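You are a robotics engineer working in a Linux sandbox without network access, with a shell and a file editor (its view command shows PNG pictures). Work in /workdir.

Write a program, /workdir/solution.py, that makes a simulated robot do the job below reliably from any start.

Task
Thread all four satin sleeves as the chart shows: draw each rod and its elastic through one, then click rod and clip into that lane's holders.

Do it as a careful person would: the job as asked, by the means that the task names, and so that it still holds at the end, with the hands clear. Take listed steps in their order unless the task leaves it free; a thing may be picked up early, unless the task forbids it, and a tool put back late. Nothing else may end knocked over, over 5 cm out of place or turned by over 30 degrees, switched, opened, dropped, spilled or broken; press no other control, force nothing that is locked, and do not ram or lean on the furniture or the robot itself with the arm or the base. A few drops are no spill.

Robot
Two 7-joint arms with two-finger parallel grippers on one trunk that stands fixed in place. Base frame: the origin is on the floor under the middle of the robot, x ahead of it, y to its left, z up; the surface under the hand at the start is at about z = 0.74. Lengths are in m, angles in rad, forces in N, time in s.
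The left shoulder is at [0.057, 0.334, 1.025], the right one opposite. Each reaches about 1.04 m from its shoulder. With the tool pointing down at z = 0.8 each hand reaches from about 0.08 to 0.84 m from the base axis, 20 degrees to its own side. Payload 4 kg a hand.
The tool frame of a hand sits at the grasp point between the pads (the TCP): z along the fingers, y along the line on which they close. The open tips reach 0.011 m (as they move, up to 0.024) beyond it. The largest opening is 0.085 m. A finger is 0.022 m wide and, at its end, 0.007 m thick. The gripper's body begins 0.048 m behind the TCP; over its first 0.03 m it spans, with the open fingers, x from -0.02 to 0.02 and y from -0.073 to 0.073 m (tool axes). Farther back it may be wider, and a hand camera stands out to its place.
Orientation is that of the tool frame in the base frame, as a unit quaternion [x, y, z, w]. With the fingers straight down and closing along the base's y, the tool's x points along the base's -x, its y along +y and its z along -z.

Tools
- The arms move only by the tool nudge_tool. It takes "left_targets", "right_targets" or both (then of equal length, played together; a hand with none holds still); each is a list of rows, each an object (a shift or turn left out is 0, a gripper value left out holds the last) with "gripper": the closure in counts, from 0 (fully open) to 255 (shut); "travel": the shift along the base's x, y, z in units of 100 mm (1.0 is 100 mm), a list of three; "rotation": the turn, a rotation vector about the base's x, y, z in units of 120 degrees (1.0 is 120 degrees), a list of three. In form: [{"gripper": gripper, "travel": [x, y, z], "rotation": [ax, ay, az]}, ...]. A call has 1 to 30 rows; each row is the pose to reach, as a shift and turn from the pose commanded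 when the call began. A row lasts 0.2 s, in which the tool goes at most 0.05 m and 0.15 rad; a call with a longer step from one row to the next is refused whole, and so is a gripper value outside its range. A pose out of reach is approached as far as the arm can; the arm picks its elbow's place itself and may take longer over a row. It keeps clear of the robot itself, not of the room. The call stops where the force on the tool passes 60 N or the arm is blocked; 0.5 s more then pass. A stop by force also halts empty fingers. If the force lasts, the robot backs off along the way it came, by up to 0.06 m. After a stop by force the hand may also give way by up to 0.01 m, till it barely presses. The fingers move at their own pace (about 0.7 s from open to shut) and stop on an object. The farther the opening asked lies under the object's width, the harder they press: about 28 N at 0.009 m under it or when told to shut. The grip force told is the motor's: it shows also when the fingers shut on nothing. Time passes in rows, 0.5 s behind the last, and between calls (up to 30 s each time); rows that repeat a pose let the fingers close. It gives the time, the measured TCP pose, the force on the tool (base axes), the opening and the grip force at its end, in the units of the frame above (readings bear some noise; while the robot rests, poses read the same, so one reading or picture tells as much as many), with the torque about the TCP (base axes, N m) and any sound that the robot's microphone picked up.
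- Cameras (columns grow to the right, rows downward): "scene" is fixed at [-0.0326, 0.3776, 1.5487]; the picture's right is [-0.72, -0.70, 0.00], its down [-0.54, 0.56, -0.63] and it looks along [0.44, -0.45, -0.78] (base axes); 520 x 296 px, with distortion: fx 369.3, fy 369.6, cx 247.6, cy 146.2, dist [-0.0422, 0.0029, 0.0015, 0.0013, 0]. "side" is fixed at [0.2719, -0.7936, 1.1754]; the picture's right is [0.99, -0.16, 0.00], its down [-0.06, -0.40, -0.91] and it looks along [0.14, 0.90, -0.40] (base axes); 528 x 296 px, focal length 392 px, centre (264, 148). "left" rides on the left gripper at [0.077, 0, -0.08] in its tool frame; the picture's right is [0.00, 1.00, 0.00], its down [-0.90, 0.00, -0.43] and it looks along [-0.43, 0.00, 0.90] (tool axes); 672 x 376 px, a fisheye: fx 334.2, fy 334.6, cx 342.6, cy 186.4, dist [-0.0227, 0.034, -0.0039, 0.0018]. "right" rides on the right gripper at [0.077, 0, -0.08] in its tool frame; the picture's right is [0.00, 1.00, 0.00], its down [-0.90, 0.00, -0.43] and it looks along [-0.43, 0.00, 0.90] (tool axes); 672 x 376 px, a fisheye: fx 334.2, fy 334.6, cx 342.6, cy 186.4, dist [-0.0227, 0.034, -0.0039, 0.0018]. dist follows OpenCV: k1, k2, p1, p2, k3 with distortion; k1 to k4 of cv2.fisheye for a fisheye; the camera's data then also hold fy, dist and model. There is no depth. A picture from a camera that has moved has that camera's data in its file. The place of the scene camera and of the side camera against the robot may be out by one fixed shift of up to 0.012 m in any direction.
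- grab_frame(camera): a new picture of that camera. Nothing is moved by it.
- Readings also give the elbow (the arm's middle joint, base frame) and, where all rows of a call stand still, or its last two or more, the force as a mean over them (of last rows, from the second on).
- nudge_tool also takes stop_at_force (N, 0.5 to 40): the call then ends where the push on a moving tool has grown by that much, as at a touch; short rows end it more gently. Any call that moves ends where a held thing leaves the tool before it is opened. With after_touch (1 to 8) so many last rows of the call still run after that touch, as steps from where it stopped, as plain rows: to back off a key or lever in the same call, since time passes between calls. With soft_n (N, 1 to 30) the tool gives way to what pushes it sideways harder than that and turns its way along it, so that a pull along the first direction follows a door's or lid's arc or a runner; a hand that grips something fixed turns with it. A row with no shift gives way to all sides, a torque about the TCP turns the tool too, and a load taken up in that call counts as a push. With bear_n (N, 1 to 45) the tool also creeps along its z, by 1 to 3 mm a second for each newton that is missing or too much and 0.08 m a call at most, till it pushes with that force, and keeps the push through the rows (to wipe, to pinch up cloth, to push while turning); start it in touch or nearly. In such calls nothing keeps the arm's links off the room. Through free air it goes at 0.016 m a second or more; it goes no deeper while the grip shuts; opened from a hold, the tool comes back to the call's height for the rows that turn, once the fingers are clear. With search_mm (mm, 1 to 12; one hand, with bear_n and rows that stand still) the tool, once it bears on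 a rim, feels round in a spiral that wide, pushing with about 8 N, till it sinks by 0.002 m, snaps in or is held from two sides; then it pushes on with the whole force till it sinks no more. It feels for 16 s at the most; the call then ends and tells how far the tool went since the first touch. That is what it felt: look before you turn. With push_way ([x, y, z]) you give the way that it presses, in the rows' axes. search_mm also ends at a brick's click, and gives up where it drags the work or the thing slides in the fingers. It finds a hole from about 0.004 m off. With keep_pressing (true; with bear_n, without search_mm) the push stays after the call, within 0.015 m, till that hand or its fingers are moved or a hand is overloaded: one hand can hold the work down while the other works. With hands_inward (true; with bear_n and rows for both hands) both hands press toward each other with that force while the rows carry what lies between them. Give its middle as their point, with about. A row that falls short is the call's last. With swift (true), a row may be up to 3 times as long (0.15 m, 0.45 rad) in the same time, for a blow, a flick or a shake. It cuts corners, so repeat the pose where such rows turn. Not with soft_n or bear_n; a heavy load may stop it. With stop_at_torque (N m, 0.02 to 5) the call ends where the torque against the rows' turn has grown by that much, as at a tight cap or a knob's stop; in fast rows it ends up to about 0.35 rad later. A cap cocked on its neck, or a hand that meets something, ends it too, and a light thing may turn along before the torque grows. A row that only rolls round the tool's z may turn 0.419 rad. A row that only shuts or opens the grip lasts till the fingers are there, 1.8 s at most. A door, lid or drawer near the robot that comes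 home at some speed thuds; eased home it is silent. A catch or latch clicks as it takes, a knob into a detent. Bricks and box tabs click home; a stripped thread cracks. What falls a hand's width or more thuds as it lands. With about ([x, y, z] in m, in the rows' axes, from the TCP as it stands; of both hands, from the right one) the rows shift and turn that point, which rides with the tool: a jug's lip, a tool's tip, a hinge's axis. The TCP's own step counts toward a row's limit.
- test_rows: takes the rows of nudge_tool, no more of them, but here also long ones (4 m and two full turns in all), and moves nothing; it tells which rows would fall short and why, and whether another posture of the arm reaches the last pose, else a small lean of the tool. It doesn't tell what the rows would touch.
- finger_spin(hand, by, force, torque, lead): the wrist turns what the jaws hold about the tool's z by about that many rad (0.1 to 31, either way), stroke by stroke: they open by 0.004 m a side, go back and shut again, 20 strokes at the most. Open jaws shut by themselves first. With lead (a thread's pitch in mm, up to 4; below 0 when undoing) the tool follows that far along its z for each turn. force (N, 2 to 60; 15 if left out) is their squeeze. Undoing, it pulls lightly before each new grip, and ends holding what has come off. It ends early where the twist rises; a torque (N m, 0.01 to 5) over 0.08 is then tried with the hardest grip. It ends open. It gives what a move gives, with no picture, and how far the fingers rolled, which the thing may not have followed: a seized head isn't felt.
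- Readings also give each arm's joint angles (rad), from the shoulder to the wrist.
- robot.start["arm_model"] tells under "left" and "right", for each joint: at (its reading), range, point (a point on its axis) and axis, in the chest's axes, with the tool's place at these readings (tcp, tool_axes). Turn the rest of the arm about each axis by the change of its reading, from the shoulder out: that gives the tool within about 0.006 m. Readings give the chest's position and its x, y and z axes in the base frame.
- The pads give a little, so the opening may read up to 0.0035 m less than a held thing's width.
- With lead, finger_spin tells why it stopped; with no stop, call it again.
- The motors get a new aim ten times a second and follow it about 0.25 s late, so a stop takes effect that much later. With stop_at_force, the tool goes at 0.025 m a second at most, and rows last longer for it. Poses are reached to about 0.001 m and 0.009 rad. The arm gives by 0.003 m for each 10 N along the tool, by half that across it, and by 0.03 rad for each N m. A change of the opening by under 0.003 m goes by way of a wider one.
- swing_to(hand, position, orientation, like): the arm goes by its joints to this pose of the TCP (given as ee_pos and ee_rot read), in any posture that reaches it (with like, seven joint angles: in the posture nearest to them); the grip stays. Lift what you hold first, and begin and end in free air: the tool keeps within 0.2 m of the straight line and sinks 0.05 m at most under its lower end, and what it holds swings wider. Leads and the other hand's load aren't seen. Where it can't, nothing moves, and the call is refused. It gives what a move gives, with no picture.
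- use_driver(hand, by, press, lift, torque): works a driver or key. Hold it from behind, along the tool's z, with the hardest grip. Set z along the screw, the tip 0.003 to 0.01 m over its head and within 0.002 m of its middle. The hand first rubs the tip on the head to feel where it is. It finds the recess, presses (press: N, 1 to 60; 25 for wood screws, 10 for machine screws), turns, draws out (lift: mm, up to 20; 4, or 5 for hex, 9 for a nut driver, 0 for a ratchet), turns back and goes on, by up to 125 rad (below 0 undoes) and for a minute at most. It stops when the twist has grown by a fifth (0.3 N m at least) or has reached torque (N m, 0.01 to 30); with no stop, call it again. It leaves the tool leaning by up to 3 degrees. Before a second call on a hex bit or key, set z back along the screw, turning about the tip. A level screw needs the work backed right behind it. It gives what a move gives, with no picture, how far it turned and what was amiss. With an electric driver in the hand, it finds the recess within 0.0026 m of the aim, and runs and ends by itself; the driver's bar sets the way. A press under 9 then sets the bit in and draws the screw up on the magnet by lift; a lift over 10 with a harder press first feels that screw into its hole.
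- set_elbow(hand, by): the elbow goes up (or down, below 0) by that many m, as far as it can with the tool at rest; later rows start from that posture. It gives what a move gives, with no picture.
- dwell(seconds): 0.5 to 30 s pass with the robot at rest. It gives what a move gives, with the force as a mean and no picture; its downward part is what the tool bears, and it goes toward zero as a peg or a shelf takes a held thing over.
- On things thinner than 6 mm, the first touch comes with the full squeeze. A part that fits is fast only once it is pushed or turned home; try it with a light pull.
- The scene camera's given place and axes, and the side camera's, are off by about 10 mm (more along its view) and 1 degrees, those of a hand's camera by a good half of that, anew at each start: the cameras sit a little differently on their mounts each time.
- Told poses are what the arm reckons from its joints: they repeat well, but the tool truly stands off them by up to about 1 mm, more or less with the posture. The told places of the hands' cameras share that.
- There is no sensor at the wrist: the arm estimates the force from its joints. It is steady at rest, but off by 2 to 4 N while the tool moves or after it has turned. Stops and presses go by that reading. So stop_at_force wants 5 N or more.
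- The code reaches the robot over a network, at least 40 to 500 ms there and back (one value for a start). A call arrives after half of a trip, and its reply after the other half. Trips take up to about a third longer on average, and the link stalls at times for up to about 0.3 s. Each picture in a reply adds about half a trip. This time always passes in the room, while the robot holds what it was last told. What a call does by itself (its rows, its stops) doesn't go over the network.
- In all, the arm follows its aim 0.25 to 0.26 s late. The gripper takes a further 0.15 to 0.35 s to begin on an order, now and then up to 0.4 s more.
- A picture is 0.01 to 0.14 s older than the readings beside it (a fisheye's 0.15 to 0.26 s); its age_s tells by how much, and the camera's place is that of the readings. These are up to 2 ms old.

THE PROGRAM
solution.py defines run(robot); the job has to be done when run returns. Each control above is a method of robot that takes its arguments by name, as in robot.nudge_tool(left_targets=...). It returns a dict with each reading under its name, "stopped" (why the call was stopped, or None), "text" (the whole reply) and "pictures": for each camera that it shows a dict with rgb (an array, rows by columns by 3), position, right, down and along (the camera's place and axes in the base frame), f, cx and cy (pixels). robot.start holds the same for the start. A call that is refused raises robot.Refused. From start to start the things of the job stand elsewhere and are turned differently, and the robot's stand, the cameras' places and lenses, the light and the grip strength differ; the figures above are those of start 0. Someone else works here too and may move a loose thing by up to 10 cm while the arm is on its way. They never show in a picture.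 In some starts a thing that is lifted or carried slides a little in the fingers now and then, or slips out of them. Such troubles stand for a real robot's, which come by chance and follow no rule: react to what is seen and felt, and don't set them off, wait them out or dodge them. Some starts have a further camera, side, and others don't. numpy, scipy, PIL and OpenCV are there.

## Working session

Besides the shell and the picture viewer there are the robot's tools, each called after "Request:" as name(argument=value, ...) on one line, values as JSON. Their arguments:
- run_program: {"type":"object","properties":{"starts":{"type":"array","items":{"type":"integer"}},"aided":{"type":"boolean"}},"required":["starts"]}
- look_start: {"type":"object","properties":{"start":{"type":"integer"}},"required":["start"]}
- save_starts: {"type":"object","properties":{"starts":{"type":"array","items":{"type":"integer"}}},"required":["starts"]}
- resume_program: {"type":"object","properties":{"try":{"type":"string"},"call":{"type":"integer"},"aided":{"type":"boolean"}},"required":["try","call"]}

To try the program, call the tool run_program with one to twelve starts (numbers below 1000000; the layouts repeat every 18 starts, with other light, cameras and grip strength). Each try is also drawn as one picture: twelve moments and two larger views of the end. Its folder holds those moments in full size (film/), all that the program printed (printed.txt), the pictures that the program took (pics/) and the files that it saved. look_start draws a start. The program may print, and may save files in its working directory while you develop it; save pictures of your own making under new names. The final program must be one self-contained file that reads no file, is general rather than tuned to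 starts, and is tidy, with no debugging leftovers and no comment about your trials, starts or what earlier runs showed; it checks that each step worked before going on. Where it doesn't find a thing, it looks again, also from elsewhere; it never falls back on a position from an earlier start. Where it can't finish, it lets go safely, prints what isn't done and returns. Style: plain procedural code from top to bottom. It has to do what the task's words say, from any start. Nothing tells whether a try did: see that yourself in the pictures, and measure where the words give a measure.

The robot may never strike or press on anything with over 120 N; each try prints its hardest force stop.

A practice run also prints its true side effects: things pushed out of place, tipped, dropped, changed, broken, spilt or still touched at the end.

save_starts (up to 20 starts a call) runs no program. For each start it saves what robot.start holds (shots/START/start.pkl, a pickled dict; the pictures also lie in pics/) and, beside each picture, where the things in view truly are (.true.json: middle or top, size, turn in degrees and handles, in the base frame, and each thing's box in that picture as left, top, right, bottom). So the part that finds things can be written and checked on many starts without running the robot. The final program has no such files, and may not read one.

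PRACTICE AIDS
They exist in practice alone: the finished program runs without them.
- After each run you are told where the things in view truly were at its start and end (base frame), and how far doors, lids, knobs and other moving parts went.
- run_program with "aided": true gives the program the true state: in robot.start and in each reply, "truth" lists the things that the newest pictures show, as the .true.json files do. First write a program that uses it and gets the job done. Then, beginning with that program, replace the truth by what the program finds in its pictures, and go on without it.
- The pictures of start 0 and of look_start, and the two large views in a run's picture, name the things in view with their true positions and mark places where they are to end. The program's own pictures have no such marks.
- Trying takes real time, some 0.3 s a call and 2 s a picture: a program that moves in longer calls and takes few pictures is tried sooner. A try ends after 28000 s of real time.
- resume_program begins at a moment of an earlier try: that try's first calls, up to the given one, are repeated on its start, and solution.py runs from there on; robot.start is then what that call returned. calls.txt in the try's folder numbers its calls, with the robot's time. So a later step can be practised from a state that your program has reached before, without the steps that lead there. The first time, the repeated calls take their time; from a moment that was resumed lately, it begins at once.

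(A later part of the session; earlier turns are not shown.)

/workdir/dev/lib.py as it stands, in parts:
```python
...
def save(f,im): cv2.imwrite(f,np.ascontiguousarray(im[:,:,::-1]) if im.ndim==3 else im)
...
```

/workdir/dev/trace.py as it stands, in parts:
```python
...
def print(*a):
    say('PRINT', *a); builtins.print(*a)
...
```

Request:
run_program(starts=[200,201,202,203,204,205,206,207,208,209], aided=false)

```text
start 200: the program ran to its end; ended at 806 s after 459 calls; force stops 0; side effects: none; picture: runs/040_start200/film.png
truly, at the start (base frame, m): elastic cord middle [0.26, 0.028, 0.755]; stop clip middle [0.3, 0.092, 0.771], turned 179.0 degrees; jig rod middle [0.244, -0.105, 0.766], turned -89.0 degrees; elastic cord middle [0.321, 0.073, 0.753]; stop clip middle [0.268, 0.169, 0.759], turned 4.0 degrees; jig rod middle [0.32, -0.104, 0.766], turned -89.0 degrees; elastic cord middle [0.453, 0.072, 0.753]; stop clip middle [0.541, 0.145, 0.759], turned 144.0 degrees; jig rod middle [0.396, -0.103, 0.766], turned -89.0 degrees; elastic cord middle [0.464, 0.049, 0.755]; stop clip middle [0.441, 0.163, 0.759], turned -119.0 degrees; jig rod middle [0.472, -0.102, 0.766], turned -89.0 degrees; threading chart middle [0.597, -0.23, 0.886], turned -90.0 degrees; threading jig middle [0.374, -0.238, 0.773], turned -89.0 degrees
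truly, at the end (base frame, m): elastic cord middle [0.26, -0.238, 0.772]; stop clip middle [0.283, -0.148, 0.778], turned -90.0 degrees; jig rod middle [0.248, -0.414, 0.771], turned -89.0 degrees; elastic cord middle [0.327, -0.244, 0.771]; stop clip middle [0.359, -0.147, 0.778], turned -89.0 degrees; jig rod middle [0.324, -0.413, 0.771], turned -89.0 degrees; elastic cord middle [0.411, -0.239, 0.771]; stop clip middle [0.435, -0.147, 0.778], turned -89.0 degrees; jig rod middle [0.4, -0.412, 0.771], turned -89.0 degrees; elastic cord middle [0.485, -0.238, 0.772]; stop clip middle [0.511, -0.146, 0.778], turned -89.0 degrees; jig rod middle [0.476, -0.412, 0.771], turned -89.0 degrees; threading jig middle [0.374, -0.238, 0.773], turned -89.0 degrees; threading chart middle [0.597, -0.23, 0.886], turned -90.0 degrees
yellow lane: the rod or the clip has slipped from the fingers

start 201: the program ran to its end; ended at 723 s after 469 calls; force stops 0; side effects: none; picture: runs/040_start201/film.png
truly, at the start (base frame, m): elastic cord middle [0.321, 0.145, 0.755]; stop clip middle [0.343, 0.258, 0.765], turned -83.0 degrees; jig rod middle [0.302, 0.005, 0.766], turned -90.0 degrees; elastic cord middle [0.391, 0.122, 0.755]; stop clip middle [0.384, 0.19, 0.771], turned -90.0 degrees; jig rod middle [0.378, 0.005, 0.766], turned -90.0 degrees; elastic cord middle [0.421, 0.178, 0.758]; stop clip middle [0.411, 0.253, 0.765], turned -179.0 degrees; jig rod middle [0.454, 0.005, 0.766], turned -90.0 degrees; elastic cord middle [0.523, 0.136, 0.755]; stop clip middle [0.498, 0.215, 0.772], turned -135.0 degrees; jig rod middle [0.53, 0.005, 0.766], turned -90.0 degrees; threading jig middle [0.429, -0.13, 0.773], turned -90.0 degrees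; threading chart middle [0.647, -0.13, 0.886], turned -90.0 degrees
truly, at the end (base frame, m): elastic cord middle [0.313, -0.128, 0.772]; stop clip middle [0.34, -0.039, 0.778], turned -90.0 degrees; jig rod middle [0.302, -0.305, 0.771], turned -90.0 degrees; elastic cord middle [0.391, -0.132, 0.772]; stop clip middle [0.416, -0.039, 0.778], turned -91.0 degrees; jig rod middle [0.378, -0.305, 0.771], turned -90.0 degrees; elastic cord middle [0.468, -0.129, 0.773]; stop clip middle [0.492, -0.039, 0.778], turned -90.0 degrees; jig rod middle [0.454, -0.305, 0.771], turned -90.0 degrees; elastic cord middle [0.541, -0.133, 0.772]; stop clip middle [0.568, -0.039, 0.778], turned -90.0 degrees; jig rod middle [0.53, -0.305, 0.771], turned -90.0 degrees; threading jig middle [0.43, -0.13, 0.773], turned -90.0 degrees; threading chart middle [0.647, -0.13, 0.886], turned -90.0 degrees

start 202: the program ran to its end; ended at 693 s after 450 calls; force stops 0; side effects: none; picture: runs/040_start202/film.png
truly, at the start (base frame, m): elastic cord middle [0.279, 0.116, 0.754]; stop clip middle [0.309, 0.146, 0.771], turned 100.0 degrees; jig rod middle [0.293, -0.056, 0.766], turned -90.0 degrees; elastic cord middle [0.404, 0.102, 0.755]; stop clip middle [0.441, 0.2, 0.759], turned -95.0 degrees; jig rod middle [0.369, -0.057, 0.766], turned -90.0 degrees; elastic cord middle [0.411, 0.131, 0.757]; stop clip middle [0.38, 0.196, 0.765], turned 94.0 degrees; jig rod middle [0.445, -0.057, 0.766], turned -90.0 degrees; elastic cord middle [0.553, 0.081, 0.755]; stop clip middle [0.563, 0.171, 0.771], turned -41.0 degrees; jig rod middle [0.521, -0.058, 0.766], turned -90.0 degrees; threading chart middle [0.651, -0.177, 0.886], turned -90.0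 degrees; threading jig middle [0.419, -0.192, 0.773], turned -90.0 degrees
truly, at the end (base frame, m): elastic cord middle [0.302, -0.194, 0.771]; stop clip middle [0.33, -0.101, 0.778], turned -91.0 degrees; jig rod middle [0.29, -0.366, 0.771], turned -90.0 degrees; elastic cord middle [0.378, -0.194, 0.772]; stop clip middle [0.407, -0.101, 0.778], turned -91.0 degrees; jig rod middle [0.366, -0.367, 0.771], turned -90.0 degrees; elastic cord middle [0.455, -0.188, 0.772]; stop clip middle [0.482, -0.102, 0.778], turned -90.0 degrees; jig rod middle [0.442, -0.367, 0.771], turned -91.0 degrees; elastic cord middle [0.528, -0.197, 0.772]; stop clip middle [0.558, -0.103, 0.778], turned -91.0 degrees; jig rod middle [0.518, -0.368, 0.771], turned -90.0 degrees; threading jig middle [0.419, -0.192, 0.773], turned -90.0 degrees; threading chart middle [0.651, -0.177, 0.886], turned -90.0 degrees

start 203: the program ran to its end; ended at 516 s after 356 calls; force stops 0; side effects: none; picture: runs/040_start203/film.png
truly, at the start (base frame, m): elastic cord middle [0.391, 0.083, 0.753]; stop clip middle [0.37, 0.176, 0.765], turned -151.0 degrees; jig rod middle [0.32, -0.037, 0.756], turned -142.0 degrees; elastic cord middle [0.378, 0.03, 0.755]; stop clip middle [0.376, 0.128, 0.771], turned -101.0 degrees; jig rod middle [0.367, -0.091, 0.767], turned -90.0 degrees; elastic cord middle [0.39, 0.075, 0.756]; stop clip middle [0.29, 0.144, 0.769], turned 29.0 degrees; jig rod middle [0.444, -0.091, 0.766], turned -90.0 degrees; elastic cord middle [0.553, 0.08, 0.753]; stop clip middle [0.605, 0.123, 0.766], turned 92.0 degrees; jig rod middle [0.52, -0.091, 0.766], turned -90.0 degrees; threading chart middle [0.647, -0.23, 0.886], turned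 -90.0 degrees; threading jig middle [0.419, -0.226, 0.773], turned -90.0 degrees
truly, at the end (base frame, m): elastic cord middle [0.41, 0.099, 0.751]; stop clip middle [0.38, 0.183, 0.761], turned -131.0 degrees; jig rod middle [0.319, -0.031, 0.755], turned -139.0 degrees; elastic cord middle [0.379, -0.227, 0.773]; stop clip middle [0.406, -0.135, 0.778], turned -91.0 degrees; jig rod middle [0.367, -0.401, 0.771], turned -90.0 degrees; elastic cord middle [0.452, -0.23, 0.771]; stop clip middle [0.482, -0.135, 0.778], turned -91.0 degrees; jig rod middle [0.443, -0.401, 0.771], turned -90.0 degrees; elastic cord middle [0.53, -0.224, 0.772]; stop clip middle [0.558, -0.136, 0.778], turned -91.0 degrees; jig rod middle [0.519, -0.401, 0.771], turned -90.0 degrees; threading jig middle [0.419, -0.226, 0.773], turned -90.0 degrees; threading chart middle [0.647, -0.23, 0.886], turned -90.0 degrees
yellow lane: the jig has moved
yellow lane: out of reach
yellow lane: out of reach
yellow lane: out of reach
yellow lane: out of reach
yellow lane: out of reach
yellow lane: out of reach
yellow lane: out of reach
yellow lane: out of reach
yellow lane: out of reach
yellow lane: out of reach
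yellow lane: out of reach
yellow lane: out of reach
yellow lane: out of reach
yellow lane: out of reach
yellow lane: out of reach
not done: the yellow lane
not done: the red lane

start 204: the program ran to its end; ended at 739 s after 408 calls; force stops 0; side effects: none; picture: runs/040_start204/film.png
truly, at the start (base frame, m): elastic cord middle [0.375, 0.153, 0.755]; stop clip middle [0.362, 0.201, 0.771], turned -9.0 degrees; jig rod middle [0.347, -0.001, 0.766], turned -90.0 degrees; elastic cord middle [0.436, 0.115, 0.755]; stop clip middle [0.429, 0.184, 0.771], turned -90.0 degrees; jig rod middle [0.423, -0.001, 0.766], turned -90.0 degrees; elastic cord middle [0.5, 0.15, 0.755]; stop clip middle [0.5, 0.232, 0.771], turned -78.0 degrees; jig rod middle [0.499, -0.001, 0.766], turned -90.0 degrees; elastic cord middle [0.598, 0.136, 0.755]; stop clip middle [0.666, 0.224, 0.765], turned -156.0 degrees; jig rod middle [0.575, -0.001, 0.766], turned -90.0 degrees; threading jig middle [0.474, -0.136, 0.773], turned -90.0 degrees; threading chart middle [0.697, -0.13, 0.886], turned -90.0 degrees
truly, at the end (base frame, m): elastic cord middle [0.36, -0.138, 0.772]; stop clip middle [0.385, -0.046, 0.778], turned -90.0 degrees; jig rod middle [0.346, -0.311, 0.771], turned -90.0 degrees; elastic cord middle [0.435, -0.139, 0.772]; stop clip middle [0.461, -0.046, 0.778], turned -91.0 degrees; jig rod middle [0.422, -0.311, 0.771], turned -90.0 degrees; elastic cord middle [0.51, -0.138, 0.772]; stop clip middle [0.537, -0.046, 0.778], turned -91.0 degrees; jig rod middle [0.498, -0.311, 0.771], turned -90.0 degrees; elastic cord middle [0.587, -0.138, 0.772]; stop clip middle [0.613, -0.046, 0.778], turned -90.0 degrees; jig rod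 middle [0.574, -0.311, 0.771], turned -90.0 degrees; threading jig middle [0.474, -0.136, 0.773], turned -90.0 degrees; threading chart middle [0.697, -0.13, 0.886], turned -90.0 degrees

start 205: the program ran to its end; ended at 699 s after 431 calls; force stops 0; side effects: none; picture: runs/040_start205/film.png
truly, at the start (base frame, m): elastic cord middle [0.252, 0.124, 0.754]; stop clip middle [0.241, 0.245, 0.759], turned -101.0 degrees; jig rod middle [0.247, -0.024, 0.766], turned -91.0 degrees; elastic cord middle [0.359, 0.132, 0.753]; stop clip middle [0.404, 0.206, 0.77], turned 101.0 degrees; jig rod middle [0.323, -0.025, 0.766], turned -91.0 degrees; elastic cord middle [0.458, 0.076, 0.755]; stop clip middle [0.572, 0.099, 0.764], turned -150.0 degrees; jig rod middle [0.399, -0.026, 0.766], turned -91.0 degrees; elastic cord middle [0.521, 0.144, 0.752]; stop clip middle [0.51, 0.205, 0.77], turned 37.0 degrees; jig rod middle [0.475, -0.027, 0.766], turned -91.0 degrees; threading chart middle [0.597, -0.18, 0.886], turned -90.0 degrees; threading jig middle [0.373, -0.161, 0.773], turned -91.0 degrees
truly, at the end (base frame, m): elastic cord middle [0.257, -0.162, 0.772]; stop clip middle [0.284, -0.069, 0.778], turned -91.0 degrees; jig rod middle [0.244, -0.334, 0.771], turned -91.0 degrees; elastic cord middle [0.33, -0.163, 0.772]; stop clip middle [0.36, -0.07, 0.778], turned -91.0 degrees; jig rod middle [0.32, -0.335, 0.771], turned -91.0 degrees; elastic cord middle [0.406, -0.165, 0.772]; stop clip middle [0.436, -0.071, 0.778], turned -91.0 degrees; jig rod middle [0.395, -0.336, 0.771], turned -91.0 degrees; elastic cord middle [0.483, -0.158, 0.772]; stop clip middle [0.512, -0.072, 0.778], turned -91.0 degrees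; jig rod middle [0.471, -0.337, 0.771], turned -91.0 degrees; threading jig middle [0.373, -0.161, 0.773], turned -91.0 degrees; threading chart middle [0.597, -0.18, 0.886], turned -90.0 degrees

start 206: the program ran to its end; ended at 609 s after 395 calls; force stops 0; side effects: none; picture: runs/040_start206/film.png
truly, at the start (base frame, m): elastic cord middle [0.415, 0.072, 0.755]; stop clip middle [0.408, 0.141, 0.771], turned -90.0 degrees; jig rod middle [0.402, -0.045, 0.766], turned -90.0 degrees; elastic cord middle [0.511, 0.118, 0.755]; stop clip middle [0.49, 0.161, 0.771], turned 36.0 degrees; jig rod middle [0.478, -0.045, 0.766], turned -90.0 degrees; elastic cord middle [0.543, 0.135, 0.753]; stop clip middle [0.567, 0.188, 0.77], turned 103.0 degrees; jig rod middle [0.554, -0.045, 0.766], turned -90.0 degrees; elastic cord middle [0.669, 0.108, 0.754]; stop clip middle [0.717, 0.16, 0.765], turned 89.0 degrees; jig rod middle [0.63, -0.045, 0.766], turned -90.0 degrees; threading jig middle [0.53, -0.18, 0.773], turned -90.0 degrees; threading chart middle [0.747, -0.18, 0.886], turned -90.0 degrees
truly, at the end (base frame, m): elastic cord middle [0.414, -0.183, 0.772]; stop clip middle [0.44, -0.089, 0.778], turned -91.0 degrees; jig rod middle [0.402, -0.355, 0.771], turned -90.0 degrees; elastic cord middle [0.485, -0.182, 0.772]; stop clip middle [0.516, -0.089, 0.778], turned -90.0 degrees; jig rod middle [0.478, -0.355, 0.771], turned -90.0 degrees; elastic cord middle [0.568, -0.181, 0.774]; stop clip middle [0.592, -0.089, 0.778], turned -91.0 degrees; jig rod middle [0.554, -0.355, 0.771], turned -90.0 degrees; elastic cord middle [0.64, -0.178, 0.773]; stop clip middle [0.668, -0.089, 0.778], turned -90.0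 degrees; jig rod middle [0.63, -0.355, 0.771], turned -90.0 degrees; threading jig middle [0.53, -0.18, 0.773], turned -90.0 degrees; threading chart middle [0.747, -0.18, 0.886], turned -90.0 degrees

start 207: the program ran to its end; ended at 655 s after 406 calls; force stops 0; side effects: none; picture: runs/040_start207/film.png
truly, at the start (base frame, m): elastic cord middle [0.265, 0.122, 0.755]; stop clip middle [0.258, 0.191, 0.771], turned -90.0 degrees; jig rod middle [0.252, 0.005, 0.766], turned -90.0 degrees; elastic cord middle [0.328, 0.157, 0.754]; stop clip middle [0.316, 0.279, 0.759], turned -93.0 degrees; jig rod middle [0.328, 0.005, 0.766], turned -90.0 degrees; elastic cord middle [0.438, 0.133, 0.755]; stop clip middle [0.512, 0.21, 0.771], turned -118.0 degrees; jig rod middle [0.404, 0.005, 0.766], turned -90.0 degrees; elastic cord middle [0.452, 0.167, 0.754]; stop clip middle [0.431, 0.267, 0.759], turned -158.0 degrees; jig rod middle [0.48, 0.005, 0.766], turned -90.0 degrees; threading chart middle [0.597, -0.13, 0.886], turned -90.0 degrees; threading jig middle [0.38, -0.13, 0.773], turned -90.0 degrees
truly, at the end (base frame, m): elastic cord middle [0.264, -0.133, 0.772]; stop clip middle [0.29, -0.039, 0.778], turned -90.0 degrees; jig rod middle [0.252, -0.305, 0.771], turned -90.0 degrees; elastic cord middle [0.34, -0.133, 0.772]; stop clip middle [0.366, -0.039, 0.778], turned -91.0 degrees; jig rod middle [0.328, -0.305, 0.771], turned -90.0 degrees; elastic cord middle [0.414, -0.134, 0.772]; stop clip middle [0.442, -0.039, 0.778], turned -90.0 degrees; jig rod middle [0.404, -0.305, 0.771], turned -90.0 degrees; elastic cord middle [0.492, -0.131, 0.772]; stop clip middle [0.518, -0.039, 0.778], turned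 -90.0 degrees; jig rod middle [0.48, -0.305, 0.771], turned -90.0 degrees; threading jig middle [0.38, -0.13, 0.773], turned -90.0 degrees; threading chart middle [0.597, -0.13, 0.886], turned -90.0 degrees

start 208: the program ran to its end; ended at 681 s after 416 calls; force stops 0; side effects: none; picture: runs/040_start208/film.png
truly, at the start (base frame, m): elastic cord middle [0.506, 0.086, 0.755]; stop clip middle [0.629, 0.089, 0.759], turned 116.0 degrees; jig rod middle [0.313, 0.052, 0.754], turned -177.0 degrees; elastic cord middle [0.382, 0.09, 0.755]; stop clip middle [0.405, 0.174, 0.771], turned -173.0 degrees; jig rod middle [0.378, -0.045, 0.766], turned -90.0 degrees; elastic cord middle [0.538, 0.109, 0.753]; stop clip middle [0.605, 0.175, 0.768], turned 12.0 degrees; jig rod middle [0.454, -0.045, 0.766], turned -90.0 degrees; elastic cord middle [0.421, 0.118, 0.755]; stop clip middle [0.338, 0.216, 0.748], turned -84.0 degrees; jig rod middle [0.56, -0.007, 0.754], turned -56.0 degrees; threading chart middle [0.647, -0.18, 0.886], turned -90.0 degrees; threading jig middle [0.429, -0.18, 0.773], turned -90.0 degrees
truly, at the end (base frame, m): elastic cord middle [0.542, -0.182, 0.771]; stop clip middle [0.568, -0.089, 0.778], turned -90.0 degrees; jig rod middle [0.53, -0.355, 0.771], turned -90.0 degrees; elastic cord middle [0.389, -0.183, 0.772]; stop clip middle [0.416, -0.089, 0.778], turned -90.0 degrees; jig rod middle [0.378, -0.355, 0.771], turned -90.0 degrees; elastic cord middle [0.459, -0.185, 0.771]; stop clip middle [0.492, -0.089, 0.778], turned -89.0 degrees; jig rod middle [0.454, -0.355, 0.771], turned -90.0 degrees; elastic cord middle [0.312, -0.176, 0.772]; stop clip middle [0.34, -0.089, 0.778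], turned -90.0 degrees; jig rod middle [0.302, -0.355, 0.771], turned -90.0 degrees; threading jig middle [0.429, -0.18, 0.773], turned -90.0 degrees; threading chart middle [0.647, -0.18, 0.886], turned -90.0 degrees

start 209: the program ran to its end; ended at 670 s after 411 calls; force stops 0; side effects: none; picture: runs/040_start209/film.png
truly, at the start (base frame, m): elastic cord middle [0.413, 0.184, 0.755]; stop clip middle [0.497, 0.264, 0.759], turned 141.0 degrees; jig rod middle [0.352, 0.005, 0.766], turned -90.0 degrees; elastic cord middle [0.406, 0.157, 0.754]; stop clip middle [0.366, 0.266, 0.759], turned -114.0 degrees; jig rod middle [0.428, 0.005, 0.766], turned -90.0 degrees; elastic cord middle [0.575, 0.171, 0.755]; stop clip middle [0.661, 0.211, 0.767], turned 97.0 degrees; jig rod middle [0.504, 0.005, 0.766], turned -90.0 degrees; elastic cord middle [0.547, 0.146, 0.755]; stop clip middle [0.575, 0.196, 0.771], turned -179.0 degrees; jig rod middle [0.58, 0.005, 0.766], turned -90.0 degrees; threading jig middle [0.48, -0.13, 0.773], turned -90.0 degrees; threading chart middle [0.697, -0.13, 0.886], turned -90.0 degrees
truly, at the end (base frame, m): elastic cord middle [0.363, -0.131, 0.771]; stop clip middle [0.39, -0.039, 0.778], turned -90.0 degrees; jig rod middle [0.352, -0.305, 0.771], turned -90.0 degrees; elastic cord middle [0.44, -0.132, 0.772]; stop clip middle [0.466, -0.039, 0.778], turned -90.0 degrees; jig rod middle [0.428, -0.305, 0.771], turned -90.0 degrees; elastic cord middle [0.515, -0.127, 0.772]; stop clip middle [0.542, -0.039, 0.778], turned -91.0 degrees; jig rod middle [0.504, -0.305, 0.771], turned -90.0 degrees; elastic cord middle [0.589, -0.128, 0.772]; stop clip middle [0.618, -0.039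, 0.778], turned -90.0 degrees; jig rod middle [0.58, -0.305, 0.771], turned -90.0 degrees; threading jig middle [0.48, -0.13, 0.773], turned -90.0 degrees; threading chart middle [0.697, -0.13, 0.886], turned -90.0 degrees
```

```bash
cd /workdir/runs/040_start203; ls; ls pics | tail -20; tail -75 calls.txt | cut -c1-260 | head -50
```

```text
calls.txt
film
film.png
pics
printed.txt
solution.py
302_left.json
302_left.png
304_left.json
304_left.png
307_left.json
307_left.png
311_left.json
311_left.png
314_right.json
314_right.png
316_right.json
316_right.png
319_right.json
319_right.png
330_left.json
330_left.png
345_left.json
345_left.png
346_right.json
346_right.png
282 423.3 s nudge_tool
283 427.8 s nudge_tool
284 432.0 s nudge_tool
285 436.5 s nudge_tool
286 440.7 s nudge_tool
287 444.2 s nudge_tool
288 445.2 s nudge_tool
289 445.2 s grab_frame
290 446.6 s nudge_tool
291 448.2 s nudge_tool
292 449.3 s nudge_tool
293 450.3 s nudge_tool
294 452.1 s nudge_tool
295 453.6 s nudge_tool
296 454.8 s nudge_tool
297 455.9 s nudge_tool
298 457.1 s nudge_tool
299 458.2 s nudge_tool
300 461.7 s nudge_tool
301 465.2 s swing_to
302 466.0 s nudge_tool
303 466.0 s grab_frame
304 466.1 s grab_frame
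305 470.4 s nudge_tool
306 471.1 s nudge_tool
307 472.5 s nudge_tool
308 473.2 s nudge_tool
309 474.0 s nudge_tool
310 474.7 s nudge_tool
311 476.1 s nudge_tool
312 476.8 s nudge_tool
313 477.6 s nudge_tool
314 478.3 s nudge_tool
315 479.9 s nudge_tool
316 480.6 s nudge_tool
317 481.4 s nudge_tool
318 482.3 s nudge_tool
319 483.9 s nudge_tool
320 484.6 s nudge_tool
321 485.4 s nudge_tool
322 486.1 s nudge_tool
323 487.6 s nudge_tool
324 488.4 s nudge_tool
325 489.1 s nudge_tool
326 489.9 s nudge_tool
327 490.6 s nudge_tool
328 491.4 s nudge_tool
329 492.1 s nudge_tool
330 492.9 s nudge_tool
331 493.6 s nudge_tool
```

View /workdir/runs/040_start203/film.png

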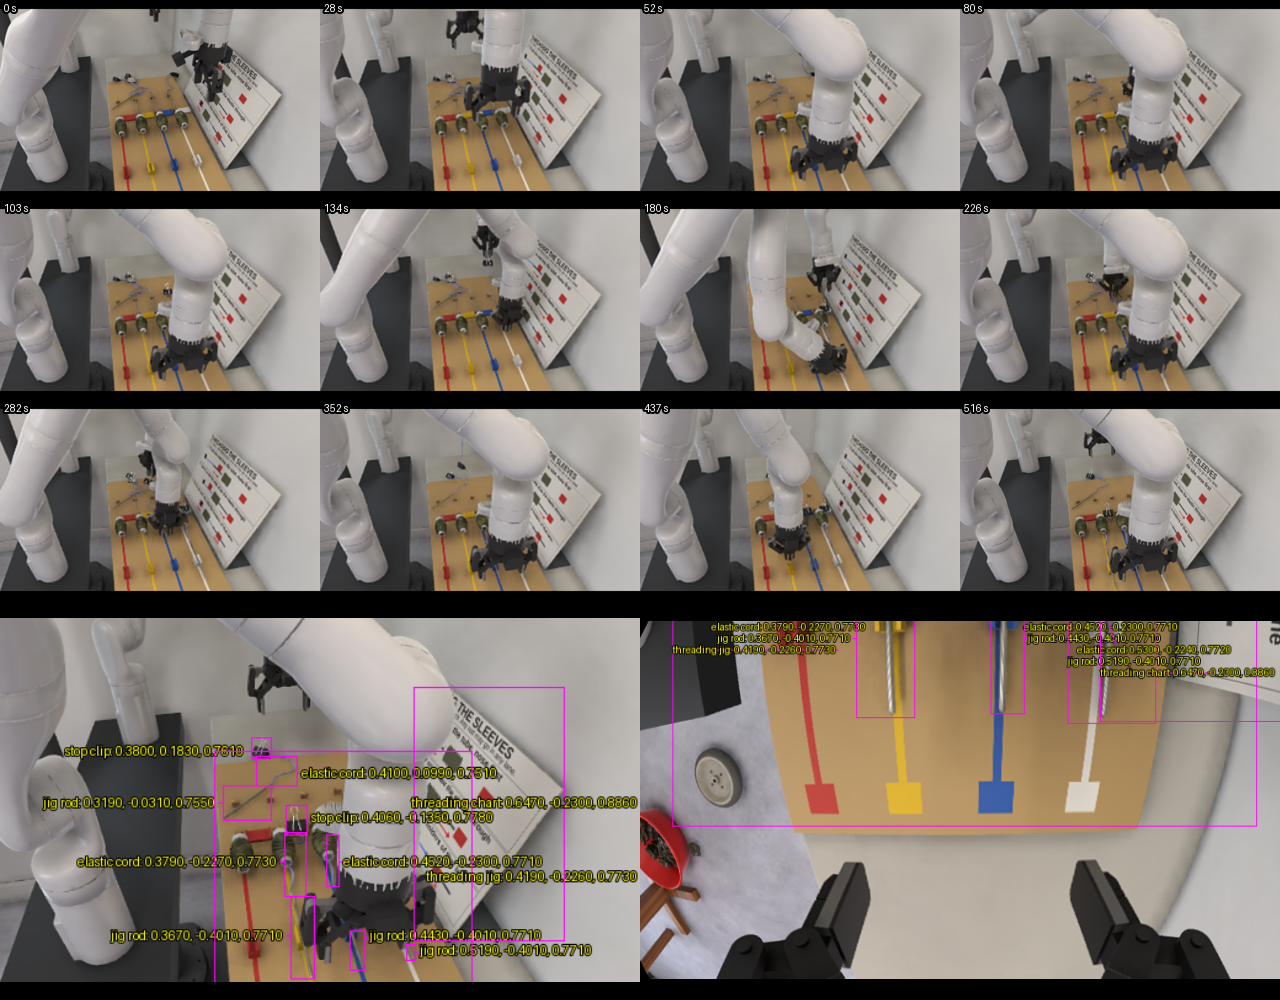

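```bash
cd /workdir/runs/040_start203; grep -n grab_frame calls.txt | tail -12; sed -n 262,303p calls.txt | tr '\n' ';'; ls pics/*.png | tail -12; python - <<'E'
from PIL import Image
import glob
fs=sorted(glob.glob('pics/*.png'))[-6:]
im=Image.new('RGB',(1344,376*3))
for i,f in enumerate(fs): im.paste(Image.open(f),((i%2)*672,(i//2)*376))
im.save('/workdir/v/m.png'); print(fs)
E
```

```text
255:255 387.1 s grab_frame
257:257 388.3 s grab_frame
263:263 400.9 s grab_frame
265:265 402.1 s grab_frame
268:268 405.9 s grab_frame
272:272 411.8 s grab_frame
274:274 413.7 s grab_frame
276:276 415.1 s grab_frame
279:279 418.2 s grab_frame
289:289 445.2 s grab_frame
303:303 466.0 s grab_frame
304:304 466.1 s grab_frame
262 400.8 s nudge_tool;263 400.9 s grab_frame;264 402.0 s nudge_tool;265 402.1 s grab_frame;266 404.9 s nudge_tool;267 405.9 s nudge_tool;268 405.9 s grab_frame;269 408.4 s nudge_tool;270 410.0 s nudge_tool;271 411.7 s nudge_tool;272 411.8 s grab_frame;273 413.7 s nudge_tool;274 413.7 s grab_frame;275 415.1 s nudge_tool;276 415.1 s grab_frame;277 417.2 s nudge_tool;278 418.1 s nudge_tool;279 418.2 s grab_frame;280 420.8 s nudge_tool;281 422.5 s nudge_tool;282 423.3 s nudge_tool;283 427.8 s nudge_tool;284 432.0 s nudge_tool;285 436.5 s nudge_tool;286 440.7 s nudge_tool;287 444.2 s nudge_tool;288 445.2 s nudge_tool;289 445.2 s grab_frame;290 446.6 s nudge_tool;291 448.2 s nudge_tool;292 449.3 s nudge_tool;293 450.3 s nudge_tool;294 452.1 s nudge_tool;295 453.6 s nudge_tool;296 454.8 s nudge_tool;297 455.9 s nudge_tool;298 457.1 s nudge_tool;299 458.2 s nudge_tool;300 461.7 s nudge_tool;301 465.2 s swing_to;302 466.0 s nudge_tool;303 466.0 s grab_frame;pics/293_left.png
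pics/295_left.png
pics/302_left.png
pics/304_left.png
pics/307_left.png
pics/311_left.png
pics/314_right.png
pics/316_right.png
pics/319_right.png
pics/330_left.png
pics/345_left.png
pics/346_right.png
['pics/314_right.png', 'pics/316_right.png', 'pics/319_right.png', 'pics/330_left.png', 'pics/345_left.png', 'pics/346_right.png']
```

View /workdir/v/m.png

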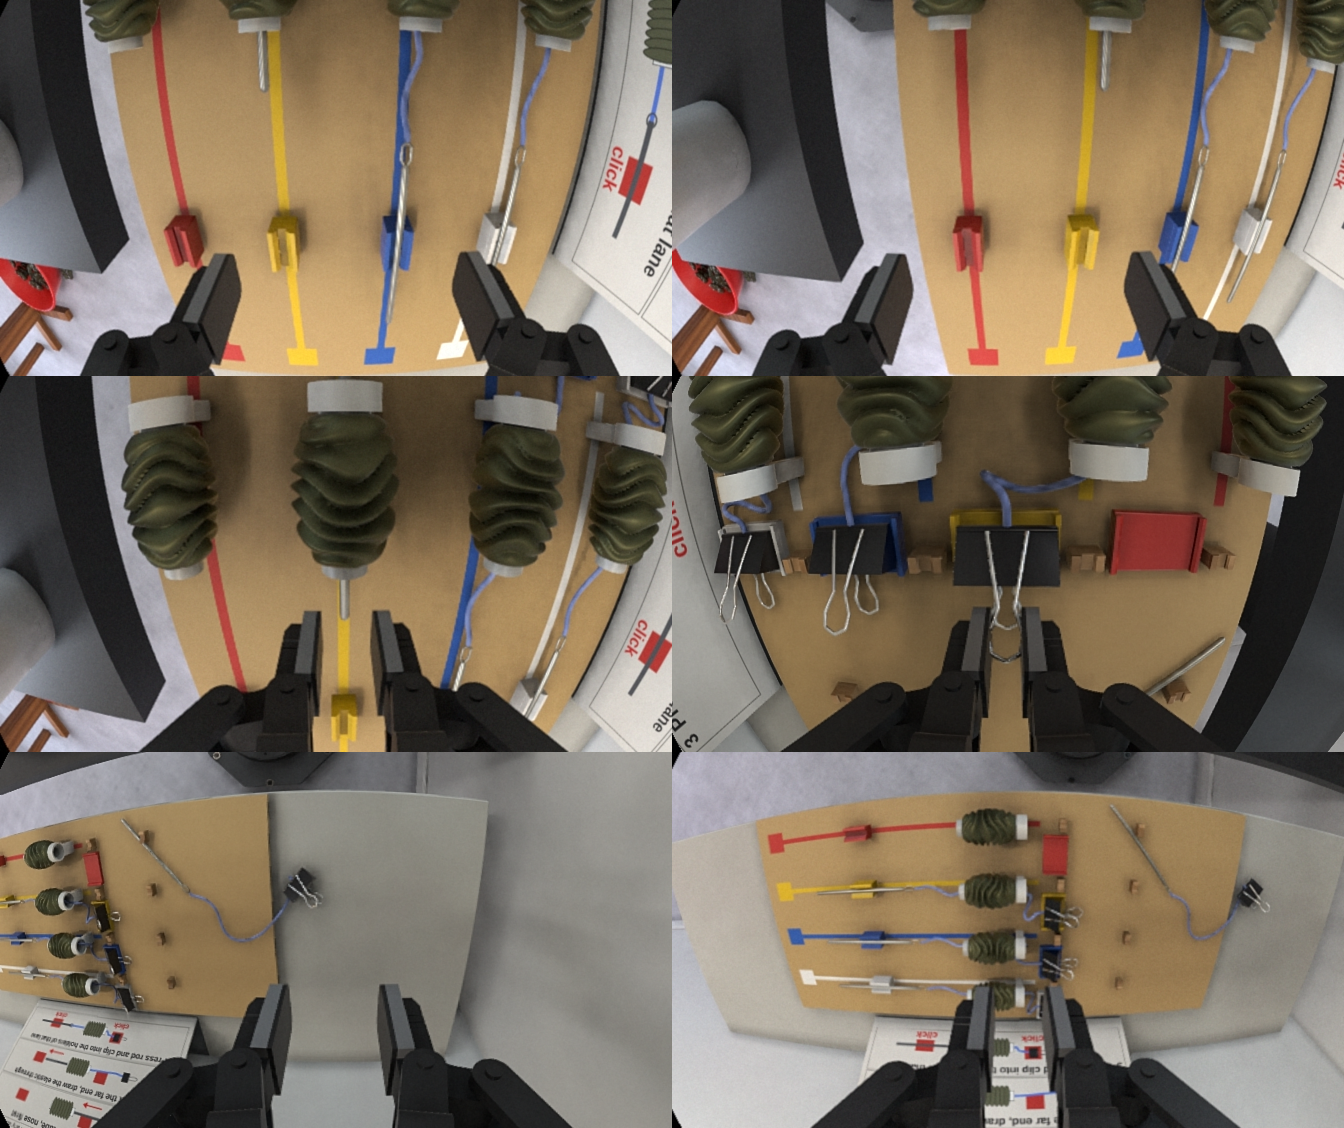

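```bash
cd /workdir; python - <<'E'
import re,glob,collections,numpy as np
d=collections.defaultdict(list)
for f in sorted(glob.glob('runs/03[69]_*/log.txt')):
    ctx=None
    for l in open(f):
        if l.startswith('>'): ctx=l.split()[1]
        m=re.search(r'= fit_jig .*, ([\d.]+)\]$',l)
        if m: d[ctx].append(float(m.group(1)))
for k,v in d.items(): print(k,len(v),np.round(np.sort(v)[:8],2),np.median(v))
E
cat dev/x_fault.py; cat dev/lg.sh
```

```text
None 40 [0.88 0.88 0.88 0.89 0.89 0.9  0.9  0.9 ] 0.9249
feed_rod 79 [0.74 0.75 0.76 0.76 0.77 0.78 0.79 0.79] 0.8636
take_nose 79 [0.82 0.83 0.87 0.89 0.89 0.9  0.9  0.9 ] 0.927
press_clip 78 [0.55 0.58 0.59 0.6  0.6  0.63 0.63 0.64] 0.708
lay_rod 76 [0.63 0.65 0.66 0.72 0.75 0.78 0.79 0.8 ] 0.8775999999999999
roll_rod 33 [0.69 0.69 0.69 0.7  0.7  0.74 0.76 0.78] 0.8567
press_rod 24 [0.63 0.66 0.67 0.68 0.7  0.7  0.7  0.74] 0.84355


# ---- development: injected faults, to exercise the recovery
DONE = set()
def once(key):
    if key in DONE: return False
    DONE.add(key); say('> FAULT', key); return True
def fumble(cell, hand):
    set_fingers(cell, hand, 0.04); cell.grip[hand].lost = True
    move(cell, {hand: shifted(cell.pose[hand], [0, 0, 0.004])}, hold=5)
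    raise Mishap('injected')
def variant(cell): return int(round(cell.robot.start['left_ee_pos'][0] * 10000)) % 2
_draw, _lay, _nose, _in = draw_through, lay_rod, take_nose, push_rod_in
def draw_through(cell, lane):
    u = LANE_U[lane]
    if MODE(cell) == 'a' and lane == 3 and once('rod in tube'):
        lift_elastic(cell, lane); cell.rod_drawn = True
        go(cell, {"left": carrying_clip(cell, lane, (0, 0.05, 0.06)), "right": rod_pose(cell, "right", (u, -0.015, TUBE_W))}, step=0.005)
        fumble(cell, 'right')
    _draw(cell, lane)
    if MODE(cell) == 'a' and lane == 2 and once('rod beside'):
        go(cell, {'right': shifted(cell.pose['right'], [-0.018, 0.005, 0])}); fumble(cell, 'right')
    if lane == 0 and once('clip'):
        go(cell, {'left': shifted(cell.pose['left'], [0, 0.005, 0.01])}); fumble(cell, 'left')
    if MODE(cell) == 'b' and lane == 1 and once('clip1'):
        go(cell, {'left': shifted(cell.pose['left'], [-0.02, 0.0, 0.03])}); fumble(cell, 'left')
def lay_rod(cell, lane):
    if MODE(cell) == 'a' and lane == 1 and once('rod late'):
        go(cell, {'right': shifted(cell.pose['right'], [0.016, 0.005, 0])}); fumble(cell, 'right')
    _lay(cell, lane)
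def push_rod_in(cell, lane):
    if MODE(cell) == 'b' and lane == 3 and once('insertion'):
        u = LANE_U[lane]
        travel(cell, "left", rod_pose(cell, "left", (u, 0.205, 0.09)), step=0.025)
        go(cell, {"left": rod_pose(cell, "left", (u, 0.205, TUBE_W))}, step=0.01)
        go(cell, {"left": rod_pose(cell, "left", (u, 0.145, TUBE_W))}, step=0.005)
        cell.stage = 'fed'; fumble(cell, 'left')
    if MODE(cell) == 'b' and lane == 2 and once('carry'):
        travel(cell, "left", rod_pose(cell, "left", (LANE_U[lane], 0.205, 0.12)), step=0.025); fumble(cell, 'left')
    _in(cell, lane)
def MODE(cell): return 'a' if variant(cell) else 'b'
A_STARTS = [4407, 5005]
#!/bin/bash
# lg.sh run [start] [from-pattern] [lines] : condensed log
for f in /workdir/runs/$1_start${2:-*}/log.txt; do echo "== $f"; grep -v '^   \. [0-9]' $f | grep -v '\. view\|cord_on_rod\|find_rods\|clear_reach\|landing_place\|fit_jig\|^> grip_rod\|^> land_clip\|^> push_rod\|^> recover' | sed -n "/${3:-.}/,\$p" | head -${4:-200} | cut -c1-${W:-140}; done
```

```bash
cd /workdir; grep -h -B3 -A6 'held thing left' runs/03[0-9]_start1[01][0-9]/log.txt | cut -c1-230 | head -70
```

```text
   . 611.8 l [-127.2, 168.6, 109.9] [90.0, 0.0, 0.0] F [0.0, -0.1, -0.7] w 0.0 e 0.34  
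  = landing_place [-0.09, 0.32]
> land_clip -0.09 0.32
   . 612.8 l [-127.2, 168.8, 110.3] [90.0, 0.0, -0.0] F [0.2, -0.7, -0.3] w 0.0 e 0.34 stopped in row 1 (left hand): the held thing left the tool; the commanded pose is now the measured one 
PRINT red lane: stopped in row 1 (left hand): the held thing left the tool; the commanded pose is now the measured one
> recover
   . 614.6 l [-127.4, 168.4, 110.4] [90.0, 0.0, -0.0] F [0.8, -0.6, -0.7] w 0.02 e 0.34  
   . 615.7 l [-127.4, 168.4, 110.4] [90.0, 0.0, -0.0] F [1.3, -0.2, -0.8] w 0.02 e 0.34  
   . 616.7 r [0.0, -290.6, 149.9] [-90.0, 0.0, 0.0] F [-0.7, -0.5, 0.7] w 0.0852 e -0.29  
> feed_rod 0
   . 617.9 r [0.0, -290.6, 149.9] [-90.0, 0.0, 0.0] F [-0.6, -0.4, 0.5] w 0.0852 e -0.29  
--
  = refit_clip clip [51.4, 211.8, 0.1] yaw -84 tilt 1 sc 0.71 0.92 err [-1.3, -0.6, 1.1] true -85.0 0
   . 610.6 l [47.7, 244.6, 49.2] [95.0, 1.0, 0.0] F [0.5, -3.2, 1.3] w 0.0308 e 0.37  
   . 612.7 l [47.6, 244.7, 49.5] [95.0, 1.0, 0.0] F [0.4, -2.3, 1.4] w 0.0124 e 0.37  
   . 614.9 l [47.5, 244.4, 94.8] [95.0, 1.0, 0.0] F [0.4, -2.0, -0.1] w 0.0 e 0.38 stopped in row 6 (left hand): the held thing left the tool; the commanded pose is now the measured one 
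PRINT yellow lane: stopped in row 6 (left hand): the held thing left the tool; the commanded pose is now the measured one
> recover
   . 617.0 l [47.6, 244.4, 94.9] [95.0, 1.0, 0.0] F [1.1, -3.1, 0.3] w 0.02 e 0.38  
   . 618.0 l [47.8, 244.0, 110.5] [95.0, 1.0, 0.0] F [0.6, -3.1, -1.2] w 0.02 e 0.38  
   . 619.2 r [1.1, -289.7, 149.7] [-90.0, 0.0, 0.0] F [-1.5, 0.4, 1.0] w 0.0851 e -0.29  
> take_clip 1
   . 621.1 l [10.1, 222.7, 110.5] [90.0, 0.0, 0.0] F [-1.0, -1.9, 1.2] w 0.0851 e 0.38  
--
   . 684.3 l [-29.3, 227.6, 94.7] [231.0, 37.0, -29.0] F [0.9, -0.3, -1.9] w 0.0122 e 0.24  
   . 685.6 l [-47.5, 222.6, 93.0] [231.0, 47.0, -37.0] F [1.7, -1.6, -2.2] w 0.0122 e 0.2  
   . 686.6 l [-53.8, 219.6, 92.1] [232.0, 50.0, -40.0] F [1.7, -0.9, -1.6] w 0.0 e 0.19  
   . 687.7 l [-53.9, 219.9, 90.7] [232.0, 50.0, -40.0] F [-0.5, 0.2, -0.7] w 0.0 e 0.19 stopped in row 2 (left hand): the held thing left the tool; the commanded pose is now the measured one 
   . 689.4 l [-53.8, 219.9, 90.7] [232.0, 50.0, -40.0] F [-0.7, 0.2, -0.5] w 0.0221 e 0.19  
   . 690.5 l [-68.3, 202.6, 101.4] [232.0, 50.0, -40.0] F [-0.2, 0.0, 0.0] w 0.0221 e 0.19  
   . 692.2 l [-67.7, 214.2, 103.7] [204.0, 40.0, -32.0] F [-1.8, -0.2, 0.2] w 0.0853 e 0.23  
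   . 693.8 l [-67.1, 226.5, 104.6] [176.0, 30.0, -24.0] F [-2.0, 1.1, 0.9] w 0.0853 e 0.28  
   . 695.5 l [-66.5, 238.7, 106.9] [149.0, 21.0, -16.0] F [-0.6, 0.0, 0.2] w 0.0853 e 0.34  
   . 697.2 l [-66.6, 250.4, 108.7] [121.0, 11.0, -9.0] F [-2.9, 0.4, 1.1] w 0.0853 e 0.41  
--
> draw_through 2
   . 275.6 r [25.2, -54.0, 50.0] [-90.0, 0.0, 0.0] F [0.8, -2.3, 0.0] w 0.0053 e -0.18  
   . 283.9 l [25.0, 250.5, 266.6] [90.0, 0.0, 0.0] F [0.8, -0.2, 1.0] w 0.0124 e 0.43  
   . 287.7 l [40.6, 213.5, 204.6] [89.0, -0.0, -0.0] F [0.0, 0.8, -2.1] w 0.0124 e 0.4 stopped in row 17 (right hand): the held thing left the tool; the commanded pose is now the measured one 
   . 287.7 r [24.9, -124.4, 49.9] [-90.0, -0.0, 0.0] F [0.4, -1.4, 0.5] w 0.0 e -0.23 stopped in row 17 (right hand): the held thing left the tool; the commanded pose is now the measured one 
PRINT blue lane: stopped in row 17 (right hand): the held thing left the tool; the commanded pose is now the measured one
> recover
   . 289.2 r [24.8, -123.9, 50.0] [-90.0, -0.0, 0.0] F [0.5, -1.5, 0.8] w 0.0201 e -0.23  
   . 290.6 r [25.0, -123.3, 110.8] [-90.0, -0.0, 0.0] F [0.6, -1.2, -0.3] w 0.0201 e -0.23  
> take_nose 2
   . 292.3 r [65.6, -124.4, 110.0] [-90.0, 0.0, 0.0] F [-2.0, 1.1, 0.1] w 0.0852 e -0.24  
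   . view 43 right
--
   . 502.9 l [-127.2, 165.9, 110.1] [90.0, 0.0, 0.0] F [0.7, 1.2, -0.1] w 0.0 e 0.36  
> land_clip 0
  = landing_place [-0.07, 0.32]
   . 503.8 l [-125.2, 169.4, 113.9] [90.0, 0.0, 0.0] F [-0.9, 0.4, 0.8] w 0.0 e 0.37 stopped in row 2 (left hand): the held thing left the tool; the commanded pose is now the measured one 
PRINT red lane: stopped in row 2 (left hand): the held thing left the tool; the commanded pose is now the measured one
> recover
   . 505.4 l [-125.3, 169.6, 113.9] [90.0, 0.0, 0.0] F [-0.6, 0.8, 0.8] w 0.0201 e 0.37  
   . 506.1 l [-125.3, 169.6, 113.9] [90.0, 0.0, 0.0] F [-0.6, 0.9, 0.9] w 0.0201 e 0.37  
   . 506.9 r [0.5, -289.6, 150.4] [-90.0, 0.0, 0.0] F [1.8, 0.0, -0.8] w 0.0852 e -0.23  
> feed_rod 0
   . 507.9 r [-1.0, -289.0, 150.5] [-90.0, 0.0, 0.0] F [1.6, -0.2, -0.3] w 0.0852 e -0.23  
```

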